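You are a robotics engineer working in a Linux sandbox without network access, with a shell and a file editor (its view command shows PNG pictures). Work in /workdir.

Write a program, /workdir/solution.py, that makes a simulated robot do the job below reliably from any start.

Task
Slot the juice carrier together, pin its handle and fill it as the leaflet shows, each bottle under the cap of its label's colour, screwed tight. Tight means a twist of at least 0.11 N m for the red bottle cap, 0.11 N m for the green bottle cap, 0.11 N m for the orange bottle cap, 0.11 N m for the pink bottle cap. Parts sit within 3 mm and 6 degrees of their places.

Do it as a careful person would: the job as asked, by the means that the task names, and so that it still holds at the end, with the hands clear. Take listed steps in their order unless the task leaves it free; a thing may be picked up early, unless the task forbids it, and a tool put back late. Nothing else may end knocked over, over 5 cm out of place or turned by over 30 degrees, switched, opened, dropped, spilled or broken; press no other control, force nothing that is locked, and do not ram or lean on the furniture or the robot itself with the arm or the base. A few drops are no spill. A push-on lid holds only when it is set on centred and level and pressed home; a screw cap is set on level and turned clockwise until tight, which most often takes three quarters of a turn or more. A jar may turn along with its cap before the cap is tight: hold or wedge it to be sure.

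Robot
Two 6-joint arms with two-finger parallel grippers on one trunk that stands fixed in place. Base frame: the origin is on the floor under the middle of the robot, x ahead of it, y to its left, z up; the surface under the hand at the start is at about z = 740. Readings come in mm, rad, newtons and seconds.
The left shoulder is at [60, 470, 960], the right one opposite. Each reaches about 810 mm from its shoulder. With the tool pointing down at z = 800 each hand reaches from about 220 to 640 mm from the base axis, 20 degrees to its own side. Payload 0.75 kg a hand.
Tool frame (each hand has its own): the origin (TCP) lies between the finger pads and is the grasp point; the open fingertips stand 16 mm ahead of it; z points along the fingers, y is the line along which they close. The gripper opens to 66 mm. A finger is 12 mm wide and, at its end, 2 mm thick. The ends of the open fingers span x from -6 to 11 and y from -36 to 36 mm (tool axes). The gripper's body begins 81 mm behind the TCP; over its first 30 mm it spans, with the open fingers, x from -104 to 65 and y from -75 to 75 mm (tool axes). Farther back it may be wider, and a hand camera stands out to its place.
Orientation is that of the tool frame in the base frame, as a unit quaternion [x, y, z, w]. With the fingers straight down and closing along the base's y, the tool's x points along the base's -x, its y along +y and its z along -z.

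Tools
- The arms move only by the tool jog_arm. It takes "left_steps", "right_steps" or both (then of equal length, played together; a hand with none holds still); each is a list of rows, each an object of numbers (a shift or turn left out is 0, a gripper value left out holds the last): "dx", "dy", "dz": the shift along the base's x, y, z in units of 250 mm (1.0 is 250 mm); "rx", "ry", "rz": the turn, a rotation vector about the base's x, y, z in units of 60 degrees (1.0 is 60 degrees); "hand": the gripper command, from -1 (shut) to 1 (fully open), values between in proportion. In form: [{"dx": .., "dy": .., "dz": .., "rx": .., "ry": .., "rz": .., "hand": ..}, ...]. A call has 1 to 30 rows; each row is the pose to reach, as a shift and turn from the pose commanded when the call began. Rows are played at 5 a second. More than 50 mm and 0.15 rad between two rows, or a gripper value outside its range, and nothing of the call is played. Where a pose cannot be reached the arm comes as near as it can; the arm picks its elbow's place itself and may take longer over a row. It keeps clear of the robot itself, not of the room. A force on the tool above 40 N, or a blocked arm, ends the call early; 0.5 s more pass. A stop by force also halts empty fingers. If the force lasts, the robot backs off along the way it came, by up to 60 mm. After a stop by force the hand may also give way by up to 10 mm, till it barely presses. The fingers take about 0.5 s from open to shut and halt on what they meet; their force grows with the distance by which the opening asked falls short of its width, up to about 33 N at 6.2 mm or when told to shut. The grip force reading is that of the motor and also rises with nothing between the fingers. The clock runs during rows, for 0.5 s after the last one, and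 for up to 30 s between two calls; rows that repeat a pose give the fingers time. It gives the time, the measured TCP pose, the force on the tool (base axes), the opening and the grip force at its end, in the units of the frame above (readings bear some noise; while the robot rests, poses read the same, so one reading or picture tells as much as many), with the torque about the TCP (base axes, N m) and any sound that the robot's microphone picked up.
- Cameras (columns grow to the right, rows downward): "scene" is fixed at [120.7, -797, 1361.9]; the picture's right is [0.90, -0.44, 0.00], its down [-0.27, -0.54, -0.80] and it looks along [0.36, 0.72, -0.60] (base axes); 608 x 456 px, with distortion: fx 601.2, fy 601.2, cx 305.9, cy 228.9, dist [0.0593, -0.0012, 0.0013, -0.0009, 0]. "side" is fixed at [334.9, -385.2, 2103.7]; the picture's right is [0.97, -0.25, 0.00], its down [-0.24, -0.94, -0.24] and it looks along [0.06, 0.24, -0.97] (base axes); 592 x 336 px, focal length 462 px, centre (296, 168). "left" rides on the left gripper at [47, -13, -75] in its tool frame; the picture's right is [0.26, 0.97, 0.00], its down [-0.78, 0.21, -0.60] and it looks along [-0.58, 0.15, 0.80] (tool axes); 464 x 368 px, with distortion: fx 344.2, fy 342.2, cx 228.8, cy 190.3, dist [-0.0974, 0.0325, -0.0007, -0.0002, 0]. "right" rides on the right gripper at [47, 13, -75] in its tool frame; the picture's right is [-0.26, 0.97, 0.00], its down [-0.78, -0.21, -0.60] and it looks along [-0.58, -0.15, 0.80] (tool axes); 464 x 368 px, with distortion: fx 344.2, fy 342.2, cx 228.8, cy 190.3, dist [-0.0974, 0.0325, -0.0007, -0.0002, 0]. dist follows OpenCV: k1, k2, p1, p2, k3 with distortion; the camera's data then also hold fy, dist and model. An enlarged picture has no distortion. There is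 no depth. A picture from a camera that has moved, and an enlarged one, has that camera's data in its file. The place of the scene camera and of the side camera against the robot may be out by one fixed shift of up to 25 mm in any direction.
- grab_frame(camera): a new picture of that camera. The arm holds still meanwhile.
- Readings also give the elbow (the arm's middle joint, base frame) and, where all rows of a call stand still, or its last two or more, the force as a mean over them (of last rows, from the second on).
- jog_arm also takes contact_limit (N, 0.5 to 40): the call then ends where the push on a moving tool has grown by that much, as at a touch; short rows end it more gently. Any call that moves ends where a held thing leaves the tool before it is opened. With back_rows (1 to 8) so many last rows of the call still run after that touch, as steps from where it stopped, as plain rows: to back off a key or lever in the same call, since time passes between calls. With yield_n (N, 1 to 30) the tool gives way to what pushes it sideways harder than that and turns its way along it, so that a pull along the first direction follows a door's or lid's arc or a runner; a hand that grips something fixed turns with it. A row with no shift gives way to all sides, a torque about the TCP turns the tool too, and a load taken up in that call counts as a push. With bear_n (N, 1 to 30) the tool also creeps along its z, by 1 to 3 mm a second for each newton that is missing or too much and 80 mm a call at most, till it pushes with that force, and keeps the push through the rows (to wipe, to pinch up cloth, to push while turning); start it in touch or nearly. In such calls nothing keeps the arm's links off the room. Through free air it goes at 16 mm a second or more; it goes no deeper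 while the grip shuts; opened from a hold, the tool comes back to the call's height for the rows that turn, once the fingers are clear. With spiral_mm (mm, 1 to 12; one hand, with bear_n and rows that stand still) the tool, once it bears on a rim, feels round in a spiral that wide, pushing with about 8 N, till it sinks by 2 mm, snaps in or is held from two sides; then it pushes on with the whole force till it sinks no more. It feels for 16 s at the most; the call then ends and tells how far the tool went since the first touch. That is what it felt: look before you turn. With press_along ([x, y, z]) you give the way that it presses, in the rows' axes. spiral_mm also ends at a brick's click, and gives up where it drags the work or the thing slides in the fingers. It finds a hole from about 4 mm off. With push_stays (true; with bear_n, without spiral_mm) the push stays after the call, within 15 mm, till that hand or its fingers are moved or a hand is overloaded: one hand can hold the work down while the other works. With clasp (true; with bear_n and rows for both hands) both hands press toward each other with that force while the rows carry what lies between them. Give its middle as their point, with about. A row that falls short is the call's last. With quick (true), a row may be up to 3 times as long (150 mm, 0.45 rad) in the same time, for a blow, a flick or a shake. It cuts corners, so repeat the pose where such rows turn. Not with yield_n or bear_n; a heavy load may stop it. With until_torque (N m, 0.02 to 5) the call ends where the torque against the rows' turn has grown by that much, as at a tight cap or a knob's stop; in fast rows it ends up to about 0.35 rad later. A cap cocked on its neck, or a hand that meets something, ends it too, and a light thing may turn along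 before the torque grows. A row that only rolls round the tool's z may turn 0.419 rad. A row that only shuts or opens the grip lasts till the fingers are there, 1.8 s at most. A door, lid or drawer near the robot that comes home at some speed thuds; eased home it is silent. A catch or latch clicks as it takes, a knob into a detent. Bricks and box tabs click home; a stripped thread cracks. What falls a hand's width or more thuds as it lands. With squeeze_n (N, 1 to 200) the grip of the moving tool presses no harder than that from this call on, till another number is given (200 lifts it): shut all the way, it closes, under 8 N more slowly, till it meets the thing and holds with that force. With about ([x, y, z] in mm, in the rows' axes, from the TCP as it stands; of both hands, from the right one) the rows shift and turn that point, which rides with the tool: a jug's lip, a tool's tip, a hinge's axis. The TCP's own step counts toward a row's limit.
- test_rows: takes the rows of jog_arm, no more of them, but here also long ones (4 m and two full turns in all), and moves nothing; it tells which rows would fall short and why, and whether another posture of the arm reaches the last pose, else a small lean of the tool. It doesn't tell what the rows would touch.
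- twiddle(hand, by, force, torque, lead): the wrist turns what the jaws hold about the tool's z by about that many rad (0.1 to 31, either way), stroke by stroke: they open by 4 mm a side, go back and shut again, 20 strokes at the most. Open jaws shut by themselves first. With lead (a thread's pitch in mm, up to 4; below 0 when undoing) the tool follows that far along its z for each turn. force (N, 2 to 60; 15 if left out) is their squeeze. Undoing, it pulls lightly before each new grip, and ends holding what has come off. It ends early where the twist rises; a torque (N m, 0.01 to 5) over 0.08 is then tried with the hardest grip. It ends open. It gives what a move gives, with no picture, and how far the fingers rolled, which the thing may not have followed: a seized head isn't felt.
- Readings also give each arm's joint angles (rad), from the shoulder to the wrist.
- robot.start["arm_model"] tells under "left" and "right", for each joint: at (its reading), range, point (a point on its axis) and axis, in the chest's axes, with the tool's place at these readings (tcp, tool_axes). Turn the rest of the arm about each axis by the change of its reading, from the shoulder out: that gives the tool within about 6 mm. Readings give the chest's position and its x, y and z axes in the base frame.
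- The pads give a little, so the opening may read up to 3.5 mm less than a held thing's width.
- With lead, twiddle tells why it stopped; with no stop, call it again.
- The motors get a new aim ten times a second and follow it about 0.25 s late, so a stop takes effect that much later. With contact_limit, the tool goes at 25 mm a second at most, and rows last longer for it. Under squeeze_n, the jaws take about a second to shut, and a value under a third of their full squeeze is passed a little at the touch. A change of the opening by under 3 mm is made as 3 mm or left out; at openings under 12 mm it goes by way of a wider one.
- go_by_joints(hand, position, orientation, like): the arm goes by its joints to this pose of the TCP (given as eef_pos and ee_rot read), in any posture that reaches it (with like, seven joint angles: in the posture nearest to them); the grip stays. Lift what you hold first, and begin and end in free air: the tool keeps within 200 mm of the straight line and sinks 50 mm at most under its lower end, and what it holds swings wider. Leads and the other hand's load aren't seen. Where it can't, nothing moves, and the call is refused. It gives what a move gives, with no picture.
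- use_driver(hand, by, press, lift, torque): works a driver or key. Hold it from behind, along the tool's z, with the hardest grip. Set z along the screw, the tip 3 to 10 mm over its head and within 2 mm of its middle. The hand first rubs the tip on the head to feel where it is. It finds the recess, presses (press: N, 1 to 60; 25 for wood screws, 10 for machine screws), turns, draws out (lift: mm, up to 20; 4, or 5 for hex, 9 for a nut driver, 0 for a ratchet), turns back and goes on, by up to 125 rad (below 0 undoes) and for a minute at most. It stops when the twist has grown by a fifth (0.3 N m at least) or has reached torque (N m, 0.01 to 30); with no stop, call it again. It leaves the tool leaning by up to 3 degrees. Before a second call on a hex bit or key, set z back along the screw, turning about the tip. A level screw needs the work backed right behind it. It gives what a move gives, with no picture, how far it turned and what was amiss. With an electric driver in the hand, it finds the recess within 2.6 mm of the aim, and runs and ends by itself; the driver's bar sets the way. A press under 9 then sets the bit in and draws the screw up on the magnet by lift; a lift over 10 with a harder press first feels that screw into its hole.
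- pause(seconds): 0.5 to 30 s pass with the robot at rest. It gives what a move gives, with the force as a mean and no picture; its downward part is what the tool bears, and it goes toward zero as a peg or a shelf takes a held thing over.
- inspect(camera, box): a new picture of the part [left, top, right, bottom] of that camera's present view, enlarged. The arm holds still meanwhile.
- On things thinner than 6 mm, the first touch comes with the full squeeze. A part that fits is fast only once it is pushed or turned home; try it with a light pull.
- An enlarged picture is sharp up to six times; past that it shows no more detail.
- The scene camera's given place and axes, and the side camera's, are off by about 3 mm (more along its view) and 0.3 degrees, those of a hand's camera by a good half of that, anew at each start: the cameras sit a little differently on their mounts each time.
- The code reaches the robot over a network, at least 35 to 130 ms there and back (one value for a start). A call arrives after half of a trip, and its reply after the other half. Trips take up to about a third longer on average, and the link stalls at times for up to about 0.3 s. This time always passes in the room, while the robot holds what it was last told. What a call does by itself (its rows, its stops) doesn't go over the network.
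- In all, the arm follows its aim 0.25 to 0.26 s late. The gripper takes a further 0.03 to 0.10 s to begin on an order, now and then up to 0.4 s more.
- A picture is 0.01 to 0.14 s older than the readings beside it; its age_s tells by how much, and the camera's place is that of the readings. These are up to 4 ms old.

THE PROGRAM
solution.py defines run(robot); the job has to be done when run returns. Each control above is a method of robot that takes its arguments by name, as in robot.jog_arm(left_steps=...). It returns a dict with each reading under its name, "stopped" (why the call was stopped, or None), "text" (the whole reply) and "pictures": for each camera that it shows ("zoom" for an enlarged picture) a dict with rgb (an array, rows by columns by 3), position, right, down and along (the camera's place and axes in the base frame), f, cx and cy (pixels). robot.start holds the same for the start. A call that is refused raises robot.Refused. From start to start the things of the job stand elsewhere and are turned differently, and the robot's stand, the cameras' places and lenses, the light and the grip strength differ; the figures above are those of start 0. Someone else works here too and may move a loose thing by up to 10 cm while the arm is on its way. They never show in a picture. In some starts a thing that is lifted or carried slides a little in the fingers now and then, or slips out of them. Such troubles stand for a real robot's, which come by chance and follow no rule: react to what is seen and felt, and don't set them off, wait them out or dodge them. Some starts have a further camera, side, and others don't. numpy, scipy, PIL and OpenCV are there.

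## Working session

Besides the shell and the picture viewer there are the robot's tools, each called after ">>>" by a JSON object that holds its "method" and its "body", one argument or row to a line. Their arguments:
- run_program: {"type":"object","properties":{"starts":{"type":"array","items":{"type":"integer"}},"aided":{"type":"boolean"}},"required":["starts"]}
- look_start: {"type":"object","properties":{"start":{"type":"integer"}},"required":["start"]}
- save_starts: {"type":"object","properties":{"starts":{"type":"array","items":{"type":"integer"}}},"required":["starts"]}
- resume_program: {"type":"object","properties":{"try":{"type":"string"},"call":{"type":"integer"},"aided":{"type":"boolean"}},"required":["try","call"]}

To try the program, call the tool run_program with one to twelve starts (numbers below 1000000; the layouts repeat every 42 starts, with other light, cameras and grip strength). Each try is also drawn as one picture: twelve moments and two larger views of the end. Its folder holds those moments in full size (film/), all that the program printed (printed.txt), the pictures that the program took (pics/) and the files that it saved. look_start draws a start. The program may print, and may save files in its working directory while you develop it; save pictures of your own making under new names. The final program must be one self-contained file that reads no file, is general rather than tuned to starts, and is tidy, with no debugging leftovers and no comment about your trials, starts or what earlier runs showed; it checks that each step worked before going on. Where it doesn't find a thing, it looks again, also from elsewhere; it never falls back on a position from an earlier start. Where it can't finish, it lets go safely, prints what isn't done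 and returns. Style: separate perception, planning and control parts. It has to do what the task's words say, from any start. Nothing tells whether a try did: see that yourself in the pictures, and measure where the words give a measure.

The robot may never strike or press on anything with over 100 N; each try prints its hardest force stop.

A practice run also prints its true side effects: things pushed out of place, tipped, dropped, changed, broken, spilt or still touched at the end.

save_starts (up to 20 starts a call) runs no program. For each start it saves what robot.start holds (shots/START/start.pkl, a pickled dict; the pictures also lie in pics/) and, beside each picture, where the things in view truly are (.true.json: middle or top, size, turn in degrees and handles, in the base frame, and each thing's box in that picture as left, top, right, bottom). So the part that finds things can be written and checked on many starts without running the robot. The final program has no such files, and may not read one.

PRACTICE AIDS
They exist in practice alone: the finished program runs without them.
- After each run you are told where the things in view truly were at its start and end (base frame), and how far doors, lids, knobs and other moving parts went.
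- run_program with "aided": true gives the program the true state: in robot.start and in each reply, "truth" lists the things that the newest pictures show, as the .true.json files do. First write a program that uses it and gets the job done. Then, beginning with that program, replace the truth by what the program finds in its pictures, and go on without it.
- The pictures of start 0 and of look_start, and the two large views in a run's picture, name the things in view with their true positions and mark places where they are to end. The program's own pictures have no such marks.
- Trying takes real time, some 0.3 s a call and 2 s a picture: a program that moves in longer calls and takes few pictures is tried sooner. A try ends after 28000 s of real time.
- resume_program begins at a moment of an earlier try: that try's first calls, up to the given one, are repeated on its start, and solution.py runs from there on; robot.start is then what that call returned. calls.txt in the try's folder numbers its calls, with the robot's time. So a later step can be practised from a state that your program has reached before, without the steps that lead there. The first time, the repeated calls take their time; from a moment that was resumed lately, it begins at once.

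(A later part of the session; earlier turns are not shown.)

View /workdir/v/a.jpg

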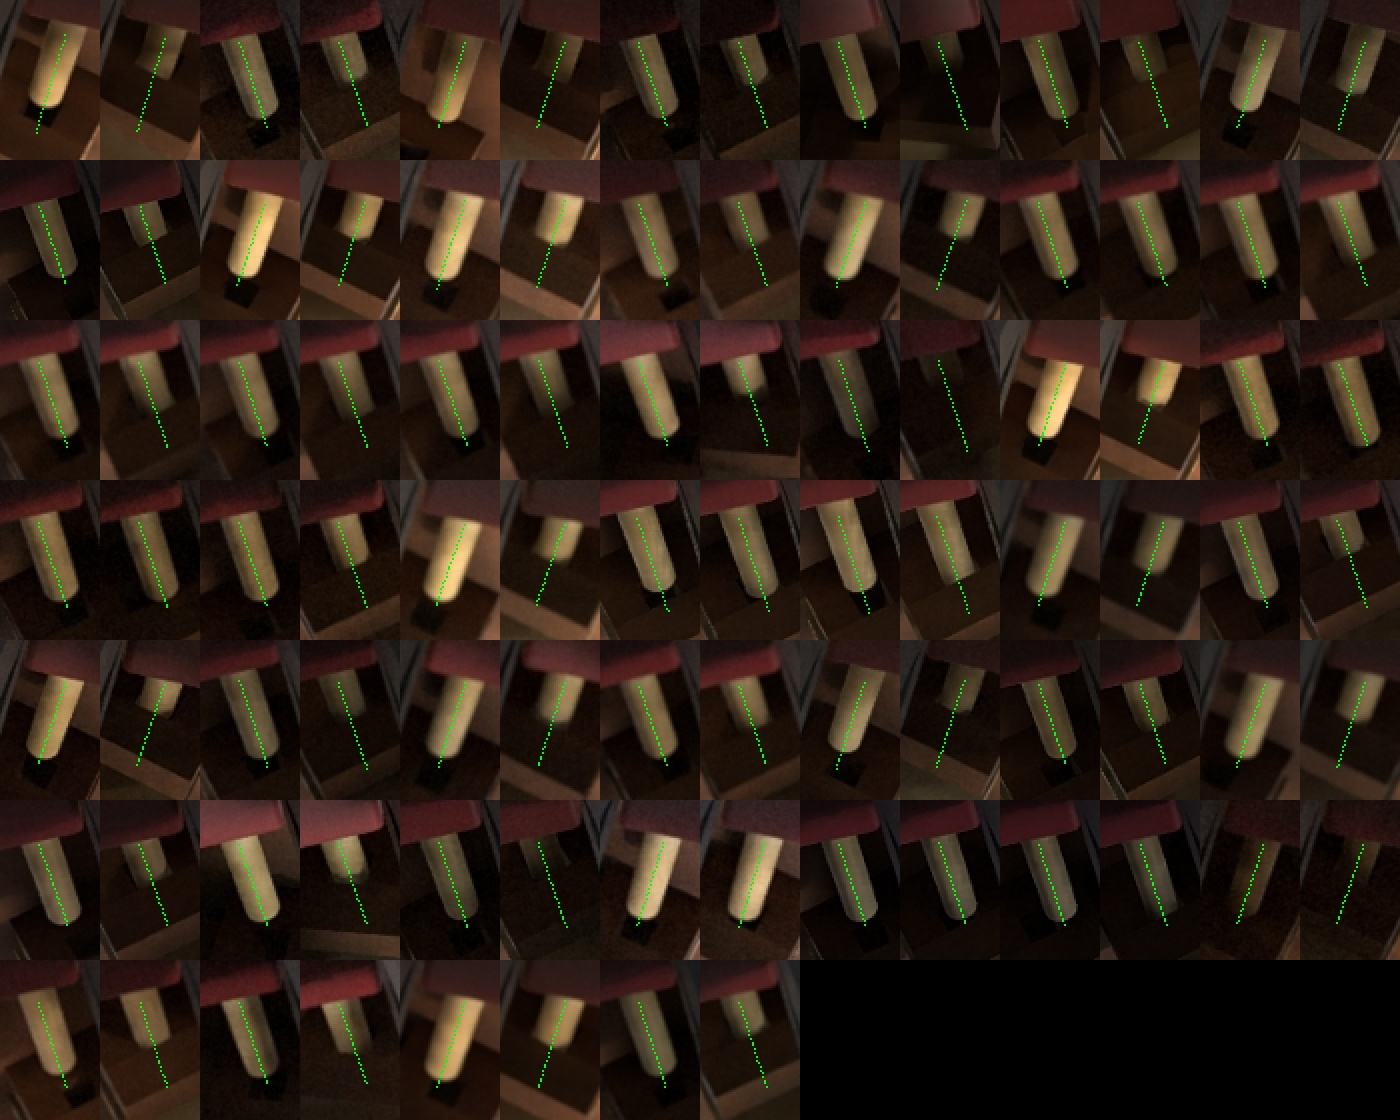

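```bash
cd /workdir && wc src/*.py && cat src/g_skills.py
```

```text
   211   1175   7945 src/a_geometry.py
   313   2145  14843 src/b_models.py
   326   2160  17135 src/c_vision.py
   287   2032  14714 src/d_find.py
   748   5421  39983 src/e_plan.py
   251   1341  11653 src/f_control.py
   546   3161  26573 src/g_skills.py
   496   2630  25186 src/h_job.py
   102    459   6759 src/z_dev.py
  3280  20524 164791 total
from f_control import *
# ======================================================================== skills

IN_HAND_DOUBT = {'cross': spread([2, .4, 2], [1.2, 2.5, .7]), 'side': spread([2, .4, 2], [1.2, 2.5, .7]),
                 'handle': spread([2, .4, 2], [1, 2, .7]), 'pin': spread([1.5, .4, 1.2], [1, 1.5, 1]),
                 'bottle': spread([1.5, .4, 2], [1.2, 3, 0]), 'cap': spread([1.5, .4, 1.5], [2, 3, 0])}
FLOOR_DOUBT = spread([3, 3, 1.2], [.2, .2, 2])
# How things may sit in the carrier: the twists to try, and the doubt that is then left.
SEATS = {'board': ([0, 0, steps(14, 2) + 8, 0, steps(.09, .03), 0], spread(2, 2)),
         'pin': ([steps(12, 1.5), 0, 0, steps(.3, .1), 0, 0], spread([2, .3, .3], [8, 1, .7])),
         'bottle': ([steps(4, 2), steps(4, 2), 0, 0, 0, 0], spread([2, 2, .7], 0)),
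         'cap': ([steps(8, 2), steps(8, 2), steps(4, 2), 0, 0, 0], spread([2.5, 2.5, 1.5], [2, 2, 0])),
         'upright': ([steps(8, 2), steps(8, 2), 0, 0, 0, 0], spread([2.5, 2.5, .3], 0))}
INTERLOCKED = 19.0      # how far a board may stand proud for its notches to guide it the rest of the way
RUN_DOWN = 600 * DEG    # the turn that takes a cap down its thread with some to spare
TIGHT = .11             # N m that a cap has to take
WRING = .28             # N m at which a stroke is ended
SQUASH = .7             # how far a pressed cap and the fingertips give


class Worker:
    """Both arms and the cameras at work on a scene."""

    def __init__(self, robot):
        self.link, self.calibration = Link(robot), Calibration()
        self.arms = {side: Arm(self.link, side, self.calibration) for side in SIDES}
        self.eyes = Eyes(self.link, self.arms, self.calibration)
        self.scene = None
        self.busy = None            # the arm that is over the table

    @property
    def chains(self):
        return self.calibration.chains

    def busy_with(self, thing):
        """The arm that holds a thing, if any."""
        return next((arm for arm in self.arms.values() if arm.held is thing), None)

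    def obstacles(self, arm):
        if self.scene:
            return self.scene.solids([arm.held])
        leaflet = SHAPES['leaflet'].hulls[0].corners * [1, 3, 1]
        return [block((150, 900), (-700, 700), (TABLE, TABLE + 145), 50), Hull.round(apply(flat(575, 0), leaflet), 50)]

    # -------------------------------------------------------------------- travel

    def go(self, arm, q):
        """Takes an arm to joint angles by a clear way, once the other one is at rest."""
        if self.busy not in (None, arm):
            self.retire()
        parts = gripper(arm.width) + ([h.moved(arm.in_hand) for h in arm.held.shape.hulls] if arm.held else [])
        if not np.isfinite(q).all():
            raise Trouble('a pose is out of reach')
        corners = plan_route(arm.chain, arm.q, q, parts, self.obstacles(arm), arm.rest)
        if corners is None:
            raise Trouble('there is no clear way for the hand')
        self.busy = arm
        stopped = corners and arm.travel(corners, 28 if arm.held else 42)
        if stopped:
            raise Trouble(f'the {arm.side} arm was stopped on its way: {stopped}')
        self.resume(arm)

    def hover(self, arm, T, opening):
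        """Takes the open hand to a pose."""
        if self.busy not in (None, arm):
            self.retire()
        near = self.busy and clearance(gripper(max(opening, arm.width)), arm.T, self.obstacles(arm)) < 4
        if not near:
            arm.grip(opening)
        self.go(arm, arm.chain.solve(T))
        if near:
            arm.grip(opening)

    def retire(self):
        """Folds the arm that is over the table back to its rest."""
        if self.busy:
            self.go(self.busy, self.busy.rest)
            self.busy = None

    def draw_back(self, arm, distance=APPROACH):
        """Pulls the empty hand back along its fingers, as far as the arm's reach allows."""
        start = arm.chain.tool(arm.target)
        for back, up in ((distance, 0), (distance * .7, 0), (distance * .3, distance * .5), (0, distance * .6)):
            T = shift(Z * up) @ start @ shift(0, 0, -back)
            if np.isfinite(arm.chain.solve(T)).all():
                arm.glide(between(start, T, .3), 4, free=False)
                arm.glide(T, 12, free=False)
                break
        self.resume(arm)

    def resume(self, arm):
        """Gets an arm that has been stopped back in step with the robot's aim, once it is in free air."""
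        if not arm.in_step and not arm.held and clearance(gripper(arm.width), arm.T, self.obstacles(arm)) > 8:
            arm.jump(arm.q)
            note('resumed', DEV['t'], arm.miss(arm.chain.tool(arm.target)))  #dbg

    # -------------------------------------------------------------------- looking closely

    def views_of(self, arm, points, but=(), margin=12):
        return [self.eyes.snap(arm.side)] + self.eyes.close_ups(points, self.scene.screens(but), margin)

    def sight(self, arm, thing):
        """Looks at a thing from where the hand is; gives its pose as this arm sees it, or None."""
        others = self.scene.screens([thing])
        views = self.views_of(arm, thing.points(), [thing])
        fit = locate(views, thing, others)
        colour = colour_at(views, thing, fit.T, others) if thing.loose else 1
        dump(self, f'sight {thing}', views, [fit], [thing.T], colour=colour)  #dbg
        return fit.T if fit.match > MATCH[thing.kind] and colour > .3 else None

    def sight_load(self, arm, host, goal):
        """Looks at the held thing and the host that it is to go into; gives the host's pose as this arm sees it."""
        thing, carrier = arm.held, host and self.scene.carrier
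        T = arm.T @ arm.in_hand
        views = self.views_of(arm, np.vstack([thing.points(T), thing.points(goal)]), [thing, host])
        others = self.scene.screens([thing, carrier])

        def fitted(T, at):
            fits = [Fit(thing.shape, T, IN_HAND_DOUBT[thing.kind])]
            if carrier:
                fits.append(Fit(carrier.shape, at, spread([2.5, 2.5, 1.2], [.3, .3, 1.2])))
            align(views, fits, others, 4)
            return fits

        fits = fitted(T, carrier and carrier.T)
        if fits[0].match < .88 or carrier and fits[1].match < MATCH['floor'] + .15:
            pads = apply(inv(arm.in_hand), [PAD, 0, TIP - 6])
            slid = seek(views, thing.shape, T, [steps(8, 2), 0, steps(10, 2), 0, steps(.3, .04), 0],
                        self.scene.screens([thing]), pads)
            again = fitted(slid, carrier and locate(views, carrier, others + thing.hulls(slid)).T)
            note('again', *[f.match for f in fits + again], untwist(inv(T) @ again[0].T))  #dbg
            fits = [b if b.match > a.match + .06 else a for a, b in zip(fits, again)]
        dump(self, f'load {thing}', views, fits, [T] + ([carrier.T] if host else []))  #dbg
        if fits[0].match < .4:
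            raise Trouble(f'the {thing} is not where it was in the hand')
        arm.in_hand = inv(arm.T) @ fits[0].T
        if not host:
            return None
        if fits[1].match < MATCH['floor'] - .05:
            raise Missing(carrier)
        seen = fits[1].T @ inv(carrier.T) @ host.T
        self.scene.move_carrier(levelled(carrier, fits[1].T))
        if host is not carrier:
            fits[1] = Fit(host.shape, seen, spread([1.5, 1.5, 1], [.6, .6, 0]))
            align(views, fits, self.scene.screens([thing, host]), 3)
            dump(self, f'host {host}', views, fits[1:], [seen])  #dbg
            seen = fits[1].T if fits[1].count > 25 and fits[1].match > MATCH[host.kind] else seen
            host.T = levelled(host, seen)
        return seen

    def seating(self, arm, thing, upright=False):
        """Looks how a thing sits in the carrier, or only where it stands if it is known to be upright.

        Gives the carrier's pose as this arm sees it, and the thing's pose against the carrier.
        """
        carrier = self.scene.carrier
        views = self.views_of(arm, thing.points(), [thing], 60 if upright else 12)
        others = self.scene.screens([thing, carrier])
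        base = locate(views, carrier, others + thing.hulls())
        if base.match < MATCH['floor'] - .05:
            dump(self, f'no carrier {thing}', views, [base], [carrier.T])  #dbg
            raise Missing(carrier)
        axes, doubt = SEATS['upright' if upright else 'board' if thing.kind in BOARDS else thing.kind]
        if upright:
            base = Fit(SHAPES['empty'], flat(*base.T[:2, 3], yaw_of(base.T), base.T[2, 3]), FLOOR_DOUBT)

        def fitted(T):
            pair = [Fit(thing.shape, T, doubt), copy.copy(base)]
            align(views, pair, others, 2.5)
            return pair

        expected = base.T @ (thing.bound_for if thing.kind in BOARDS else inv(carrier.T) @ thing.T)
        sought = seek(views, thing.shape, expected, axes, others + [h.moved(base.T) for h in carrier.shape.hulls])
        fit, base = max(map(fitted, [sought, expected][:1 + (thing.kind in BOARDS)]), key=lambda pair: pair[0].match)
        dump(self, f'seat {thing}', views, [fit, base], [thing.T, carrier.T])  #dbg
        self.scene.move_carrier(levelled(carrier, base.T))
        if fit.match < MATCH[thing.kind] - .1 or thing.kind == 'cap' and not shows_top(views, thing, fit.T, others):
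            raise Missing(thing)
        T = carrier.T @ inv(base.T) @ fit.T
        thing.T = levelled(thing, T) if upright else T
        return base.T, inv(base.T) @ fit.T

    # -------------------------------------------------------------------- taking and putting

    def close_in(self, arm, T):
        """Brings the open fingers down their own axis to a pose."""
        for back in (28, 16, 8, 3, 0):
            there = T @ shift(0, 0, -back)
            arm.glide(there, 6 if back > 10 else 3)
            if back == 16:
                arm.settle(there, 1.0, 2, T[:3, 2])
            if (there[:3, 3] - arm.T[:3, 3]) @ T[:3, 2] > (9 if back > 16 else 5):
                arm.glide(T @ shift(0, 0, -APPROACH), free=False)
                raise Trouble('the fingers met something on their way in')
        arm.settle(T, .9, 2)
        note('close_in miss', arm.miss(T) @ T[:3, :3])  #dbg

    def take(self, thing, plan):
        """Picks a thing up; False if it is no longer where it was."""
        arm = self.arms[plan.side]

        def tool(T, lean):
            return T @ plan.likeness @ leant(thing.kind, plan.grip, lean)

        self.hover(arm, tool(thing.T, plan.lean) @ shift(0, 0, -APPROACH), plan.opening)
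        seen = self.sight(arm, thing)
        if seen is None:
            return False
        thing.T, thing.lost_at = resting(thing, seen), None
        self.close_in(arm, tool(seen, plan.lean))
        if plan.lean.any() and thing.kind in BOARDS:
            arm.glide(tool(seen, plan.lean / 4), 5, opening=10)
        arm.grip(0)
        note('width', arm.width)  #dbg
        off = untwist(plan.grip @ inv(arm.T) @ seen @ plan.likeness)
        thing.T = thing.T @ plan.likeness
        if not arm.holds(span_of(thing.kind, plan.grip)):
            raise Missing(thing)
        closing = np.abs(plan.grip[:3, 1])
        arm.held, arm.in_hand = thing, inv(plan.grip) @ twist(off * np.r_[1 - closing, closing])
        start = arm.chain.tool(arm.target)
        arm.glide(shift(Z * 12) @ start, 3, free=False)
        arm.glide(shift(Z * 25) @ start, 7)
        return True

    def advance(self, arm, way, mouth, stop, circle=0.0, stray=np.inf):
        """Moves the held thing along its way till it is there or held up; gives the distance that is left.

        It may go in circles through the mouth, so as to find it, and may stop where it is pushed astray.
        """
        outward = unit(way(1)[:3, 3] - way(0)[:3, 3])

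        def left():
            return arm.miss(way(0)) @ outward

        def held_up():
            lag, aside = left() - distance, np.linalg.norm(arm.miss(way(left())))
            return lag > 7 or lag > 4 and before - left() < 2 or aside > stray and distance < mouth - 2

        distance = before = left()
        while distance > stop and not held_up():
            before = left()
            if circle and distance < mouth + 2.5:
                side = unit(np.cross(outward, Z if abs(outward[2]) < .7 else X))
                turns = [circle * min(1, k / 3, (22 - k) / 3) * rot(outward * k * .9) @ side for k in range(1, 23)]
                tools = [shift(off) @ way(d) for off, d in zip(turns, np.linspace(mouth, mouth - 5, len(turns)))]
                arm.follow(arm.chain.solve(np.array(tools)), False, exact=True)
                distance, circle = mouth - 5, 0
            else:
                distance = max(distance - (3 if distance > mouth - 11 else 5), stop)
                arm.glide(way(distance), 2, free=distance > mouth + 1.5)
            if distance > mouth - 6 or distance <= stop or left() - distance > 2: note('   adv', distance, left(), arm.miss(way(left())))  #dbg
        return left()

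    def press(self, arm, force):
        """Pushes down with a force that grows and eases off again."""
        for share in (.5, 1, 0):
            arm.follow([arm.target] * 2, False, -Z * force * share)

    def put(self, plan, berth, host):
        """Brings the held thing into its berth, which rides with a host or else is on the table."""
        arm = self.arms[plan.side]
        thing = arm.held
        place = inv(host.T) @ plan.goal if host else None
        goal = plan.goal

        def way(distance):
            return goal @ berth.offset(distance) @ plan.turn @ inv(arm.in_hand)

        def look():
            nonlocal goal
            seen = self.sight_load(arm, host, goal)
            goal = seen @ place if host else goal

        def interlock():
            """Works a board's notches down; drawn far back, a board that has jammed would take others along."""
            for _ in range(4):
                look()
                arm.settle(way(berth.throat), 1.0, 2, Z)
                if self.advance(arm, way, berth.throat, plan.short, stray=4.2) < max(plan.short + 4.5, INTERLOCKED):
                    return True
                note('jam')  #dbg
                arm.glide(way(berth.throat), 2, free=False)
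            return False

        def enter(attempt):
            if host or attempt:
                arm.glide(way(berth.mouth + 6), 5)
                look()
            arm.glide(way(berth.mouth + 4), 4)
            arm.settle(way(berth.mouth + 4), .7, 3, unit(way(1)[:3, 3] - way(0)[:3, 3]))
            pinning = host and thing.kind == 'pin'
            circle = min(attempt + pinning, 2) * 1.3 if host else 0
            left = self.advance(arm, way, berth.mouth, max(plan.short, berth.throat), circle)
            if berth.throat and left < berth.throat + 7 and interlock():
                return True
            if pinning:
                look()
                left = -(inv(goal) @ arm.T @ arm.in_hand)[0, 3] - PIN_CAUGHT
                note('pin off', (inv(goal) @ arm.T @ arm.in_hand)[:3, 3])  #dbg
            if left > plan.short + 4.5:
                arm.glide(way(berth.mouth + 8), 4, free=False)
            return left <= plan.short + 4.5

        self.go(arm, arm.chain.solve(way(berth.distances[-1])))
        try:
            look()
            if not any(enter(attempt) for attempt in range(5)):
                raise Trouble(f'the {thing} does not go in')
        except Trouble:
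            if arm.held:
                arm.glide(way(berth.distances[-1]), 4, free=False)
            raise
        if not plan.short and thing.kind != 'pin':
            self.press(arm, 4)
        thing.T = goal @ plan.turn if host else levelled(thing, arm.T @ arm.in_hand)

    def put_back(self, arm):
        """Returns the held thing to where it was taken from."""
        home = arm.held.T @ inv(arm.in_hand)
        self.go(arm, arm.chain.solve(shift(Z * 25) @ home))
        arm.settle(shift(Z * 20) @ home)
        self.advance(arm, lambda height: shift(Z * height) @ home, 14, 0)
        self.let_go(arm)

    def let_go(self, arm):
        arm.grip(arm.span + 6)
        arm.held = None
        self.draw_back(arm)

    def get_clear(self, keep=False):
        """Brings the working hand out of whatever it was at; what it holds, it keeps or puts back."""
        arm = self.busy
        if arm and arm.held and not keep:
            self.put_back(arm)
        elif arm and not arm.held:
            if arm.width > arm.opening + 1.5:
                arm.grip(arm.width + 7)
            if clearance(gripper(arm.width), arm.T, self.obstacles(arm)) < 15:
                self.draw_back(arm)
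        self.retire()

    # -------------------------------------------------------------------- pushing, squeezing, turning

    def tap(self, arm, path):
        """Presses a board down with the shut fingertips."""
        self.hover(arm, path[0], 0)
        arm.glide(path[1], 6)
        self.advance(arm, lambda distance: shift(0, 0, distance) @ path[2], 3, -12)
        self.press(arm, 8)
        arm.glide(path[0], 6, free=False)

    def squeeze(self, arm, pin, place, choice, above):
        """Pushes a pin home between the fingers, the far one on the back of the fork.

        The fingertips keep above the pin's axis, so as to let its end out; gives how far above they had best be.
        """
        def tool(span, height):
            return carrier @ squeezing(place, choice, FORK_Y - span / 2, height)

        carrier = self.scene.carrier.T
        self.hover(arm, tool(59, APPROACH), 66)
        carrier, at = self.seating(arm, pin)
        span = FORK_Y - at[1, 3] + PIN_HEAD / 2
        note('span', span)  #dbg
        through = PIN_HEAD + PIN_SHAFT
        if span > through + 3:
            self.close_in(arm, tool(span, -2))
            arm.glide(tool(through, -2), 2, free=False, opening=through - 5, squeeze_n=30)
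            arm.grip(through - 5, 30)
            note('squeezed', arm.width)  #dbg
            arm.grip(arm.width + 9)
        else:
            arm.grip(through + 9)
            self.close_in(arm, tool(through - 4, above))
        for _ in range(2):
            arm.glide(tool(through - 4, above), 3)
            arm.settle(tool(through - 4, above), .8, 2)
            arm.grip(PIN_SPAN - 7, 30)
            excess = arm.width - PIN_SPAN
            note('squeezed', arm.width, above, arm.miss(tool(through - 4, above)))  #dbg
            arm.grip(through + 7)
            above += 1.2 * np.sign(excess) * (abs(excess) > 1.6)
            if excess < 1.6:
                break
        self.draw_back(arm)
        pin.T = self.scene.carrier.T @ place @ rolled(place, PIN_ROLL)
        return above

    def roll(self, arm, pin, place, path):
        """Takes a pin by its head, rolls it square and moves it right home; the path is given against the carrier."""
        self.hover(arm, self.scene.carrier.T @ path[0], 24)
        carrier, at = self.seating(arm, pin)
        grip = inv(place @ rolled(place, PIN_ROLL)) @ path[2]
        off = untwist(inv(place) @ at)
        roll = np.clip(off[3] * np.sign(place[0, 3]), 8 * DEG, 28 * DEG)
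        note('roll', off)  #dbg
        self.close_in(arm, carrier @ place @ shift(np.clip(off[0], -4, 0), 0, 0) @ rolled(place, roll) @ grip)
        arm.grip(0)
        note('width', arm.width)  #dbg
        arm.glide(carrier @ place @ grip, 8, free=False)
        arm.grip(20)
        self.draw_back(arm)
        pin.T = self.scene.carrier.T @ place

    def swing(self, arm, axis, grip, start, end, step=7 * DEG, **options):
        """Carries a grip round an upright axis from one yaw to another."""
        yaws = np.linspace(start, end, int(abs(end - start) / step) + 2)
        tools = np.array([flat(*axis[:2], yaw, axis[2]) @ grip for yaw in np.r_[yaws, end]])
        return arm.follow(arm.chain.solve(tools), **options)

    def grip_cap(self, arm):
        arm.grip(0)
        if not arm.holds(THICKNESS['cap']):
            raise Trouble('the fingers missed the cap')

    def run_down(self, arm, plan, axis, turn):
        """Turns a cap by its rim, stroke by stroke, pressing the bottle on its floor."""
        start, end, lowest = plan.start, plan.start - plan.sweep, axis[2] - 3.5
        self.close_in(arm, flat(*axis[:2], (start + end) / 2, axis[2]) @ plan.rim)
        for stroke in range(round(turn / plan.sweep)):
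            self.swing(arm, axis, plan.rim, end if stroke else (start + end) / 2, start)
            self.grip_cap(arm)
            self.swing(arm, axis, plan.rim, start, end, free=False, push=-Z * 9)
            arm.follow([arm.target] * 2, False)
            arm.grip(RIM_OPENING)
            axis = np.r_[axis[:2], max(axis[2] - THREAD * plan.sweep, lowest)]
            spy_cap(self, arm, f'rim {stroke}')  #dbg
        self.swing(arm, axis, plan.rim, end, (start + end) / 2)
        self.draw_back(arm)

    def nudge(self, arm, plan, axis, goal):
        """Lifts a bottle a little by its cap, which is at an axis, and sets it down with its foot at a goal."""
        tool = flat(*axis[:2], plan.start - plan.sweep / 2, axis[2]) @ plan.rim
        self.close_in(arm, tool)
        self.grip_cap(arm)
        foot = axis - Z * CAP_DOWN
        arm.in_hand = shift(apply(inv(arm.T), foot) * [1, 0, 1])
        arm.held = Thing('cap', shift(foot))
        there = pose(tool[:3, :3], np.r_[goal[:2], foot[2]]) @ inv(arm.in_hand)
        try:
            arm.glide(shift(Z * 10) @ tool, 3, free=False)
            arm.glide(shift(Z * 10) @ there, 3)
            arm.glide(shift(Z * 2) @ there, 2)
            arm.settle(shift(Z * 2) @ there, .7, 2, Z)
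            arm.settle(shift(Z * 2) @ there, 1.1, 4, Z, 3)
            note('nudge miss', arm.miss(shift(Z * 2) @ there), 'by', goal[:2] - axis[:2])  #dbg
        except Missing:
            raise Trouble('the bottle slipped out of the fingers') from None
        finally:
            arm.held = None
            arm.grip(RIM_OPENING)
        self.draw_back(arm)
        spy_cap(self, arm, 'nudged')  #dbg

    def wring(self, arm, plan, grip, axis, push):
        """One stroke with the fingertips pressed on a cap's top, which pins the bottle to its floor.

        Gives the height of the cap, the twist (N m) that the wrist met, and how far the hand was drawn back.
        """
        sweep = min(plan.sweep, 36 * DEG)
        start = plan.start - (plan.sweep - sweep) / 2

        def tool(yaw, up=0):
            return flat(*axis[:2], yaw, axis[2] + up) @ grip

        arm.glide(tool(start + 5 * DEG, 7), 12)
        arm.glide(tool(start, 4), 4)
        arm.settle(tool(start, 4), .8, 2, Z)
        idle = arm.twist
        arm.glide(tool(start), 2, free=False)
        if arm.follow([arm.target] * 7, False, np.outer([.2, .4, .6, .8, .9, 1, 1], push)):
            return self.draw_back(arm, 30)
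        height = axis[2] + arm.miss(tool(start))[2]
        stopped = self.swing(arm, axis, grip, start, start - sweep, 3 * DEG, free=False, push=push, exact=True,
                             until_torque=WRING)
        met = WRING if stopped and 'torque' in stopped else idle - arm.twist
        yaw = yaw_of(arm.T @ inv(grip))
        drawn = -arm.miss(tool(yaw)) @ rot(Z * yaw)[:, 0]
        note('   wring', height, idle, met, stopped and stopped[:50], 'drawn', drawn, arm.miss(tool(yaw)), np.array(self.link.readings[arm.side + '_ft_force']))  #dbg
        arm.glide(tool(yaw, 7), 2.5, free=False)
        return height, met, drawn

    def tighten(self, arm, plan, bottle, cap, towards):
        """Wrings a cap till it sinks no more and resists.

        A hand that is drawn back or forth bears more on one fingertip, and is rocked so as to even that out.
        """
        arm.grip(TOP_OPENING)
        force, rock, level, heights, twists = 18.0, .8 * DEG, None, [], []
        for _ in range(14):
            seen = self.sight(arm, cap)
            if seen is None:
                raise Trouble(f'the {cap} is not to be seen on its bottle')
            cap.T[:2, 3] = bottle.T[:2, 3] = seen[:2, 3]
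            level = level or seen[2, 3]
            result = self.wring(arm, plan, rocked(plan.top, rock), np.r_[seen[:2, 3], level], (.2 * towards - Z) * force)
            spy_cap(self, arm, f'top {force} {level:.1f} rock {rock / DEG:.1f}')  #dbg
            if result is None:
                force -= .7
                continue
            height, met, drawn = result
            heights.append(height)
            twists.append(met)
            level += np.clip(height + SQUASH - level, -1.5, 1.5)
            rock = np.clip(rock + np.clip(.2 * drawn, -1.2, 1.2) * DEG, -3 * DEG, 4 * DEG)
            steady = len(heights) > 3 and np.mean(heights[-4:-2]) - np.mean(heights[-2:]) < .3
            if steady and np.sort(twists[-8:])[-2] > TIGHT + (.05 if len(twists) < 8 else 0):
                return self.draw_back(arm, 30)
        raise Trouble(f'the {cap} does not get tight')

    def drag(self, plan):
        """Slides the carrier over the table, with its weight eased; False if it is not where it should be."""
        arm, carrier = self.arms[plan.side], self.scene.carrier
        self.hover(arm, carrier.T @ plan.grip @ shift(0, 0, -APPROACH), plan.opening)
        seen = self.sight(arm, carrier)
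        if seen is None:
            return False
        self.close_in(arm, seen @ plan.grip)
        arm.grip(0)
        note('width', arm.width)  #dbg
        hold = inv(levelled(carrier, seen)) @ arm.T

        def reached():
            return levelled(carrier, arm.T @ inv(hold))

        site = aim = plan.sites[-1]
        eased = shift(2 * Z)
        stopped = arm.follow(arm.chain.solve(eased @ np.concatenate([plan.sites, [site]]) @ hold), False)
        for _ in range(2):
            note('drag', stopped, untwist(inv(site @ hold) @ arm.T))  #dbg
            aim = aim @ inv(reached()) @ site
            if stopped or alike(reached(), site, 3, 2) or not alike(aim, site, 20, 10) \
                    or not np.isfinite(arm.chain.solve(eased @ aim @ hold)).all():
                break
            stopped = arm.glide(eased @ aim @ hold, 4, free=False)
        arm.glide(reached() @ hold, 3, free=False)
        self.press(arm, 4)
        note('dragged', stopped, untwist(inv(site @ hold) @ arm.T))  #dbg
        self.scene.move_carrier(reached())
        arm.grip(plan.opening)
        self.draw_back(arm)
        seen = self.sight(arm, carrier)
        if seen is not None:
            self.scene.move_carrier(levelled(carrier, seen))
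        return seen is not None
```

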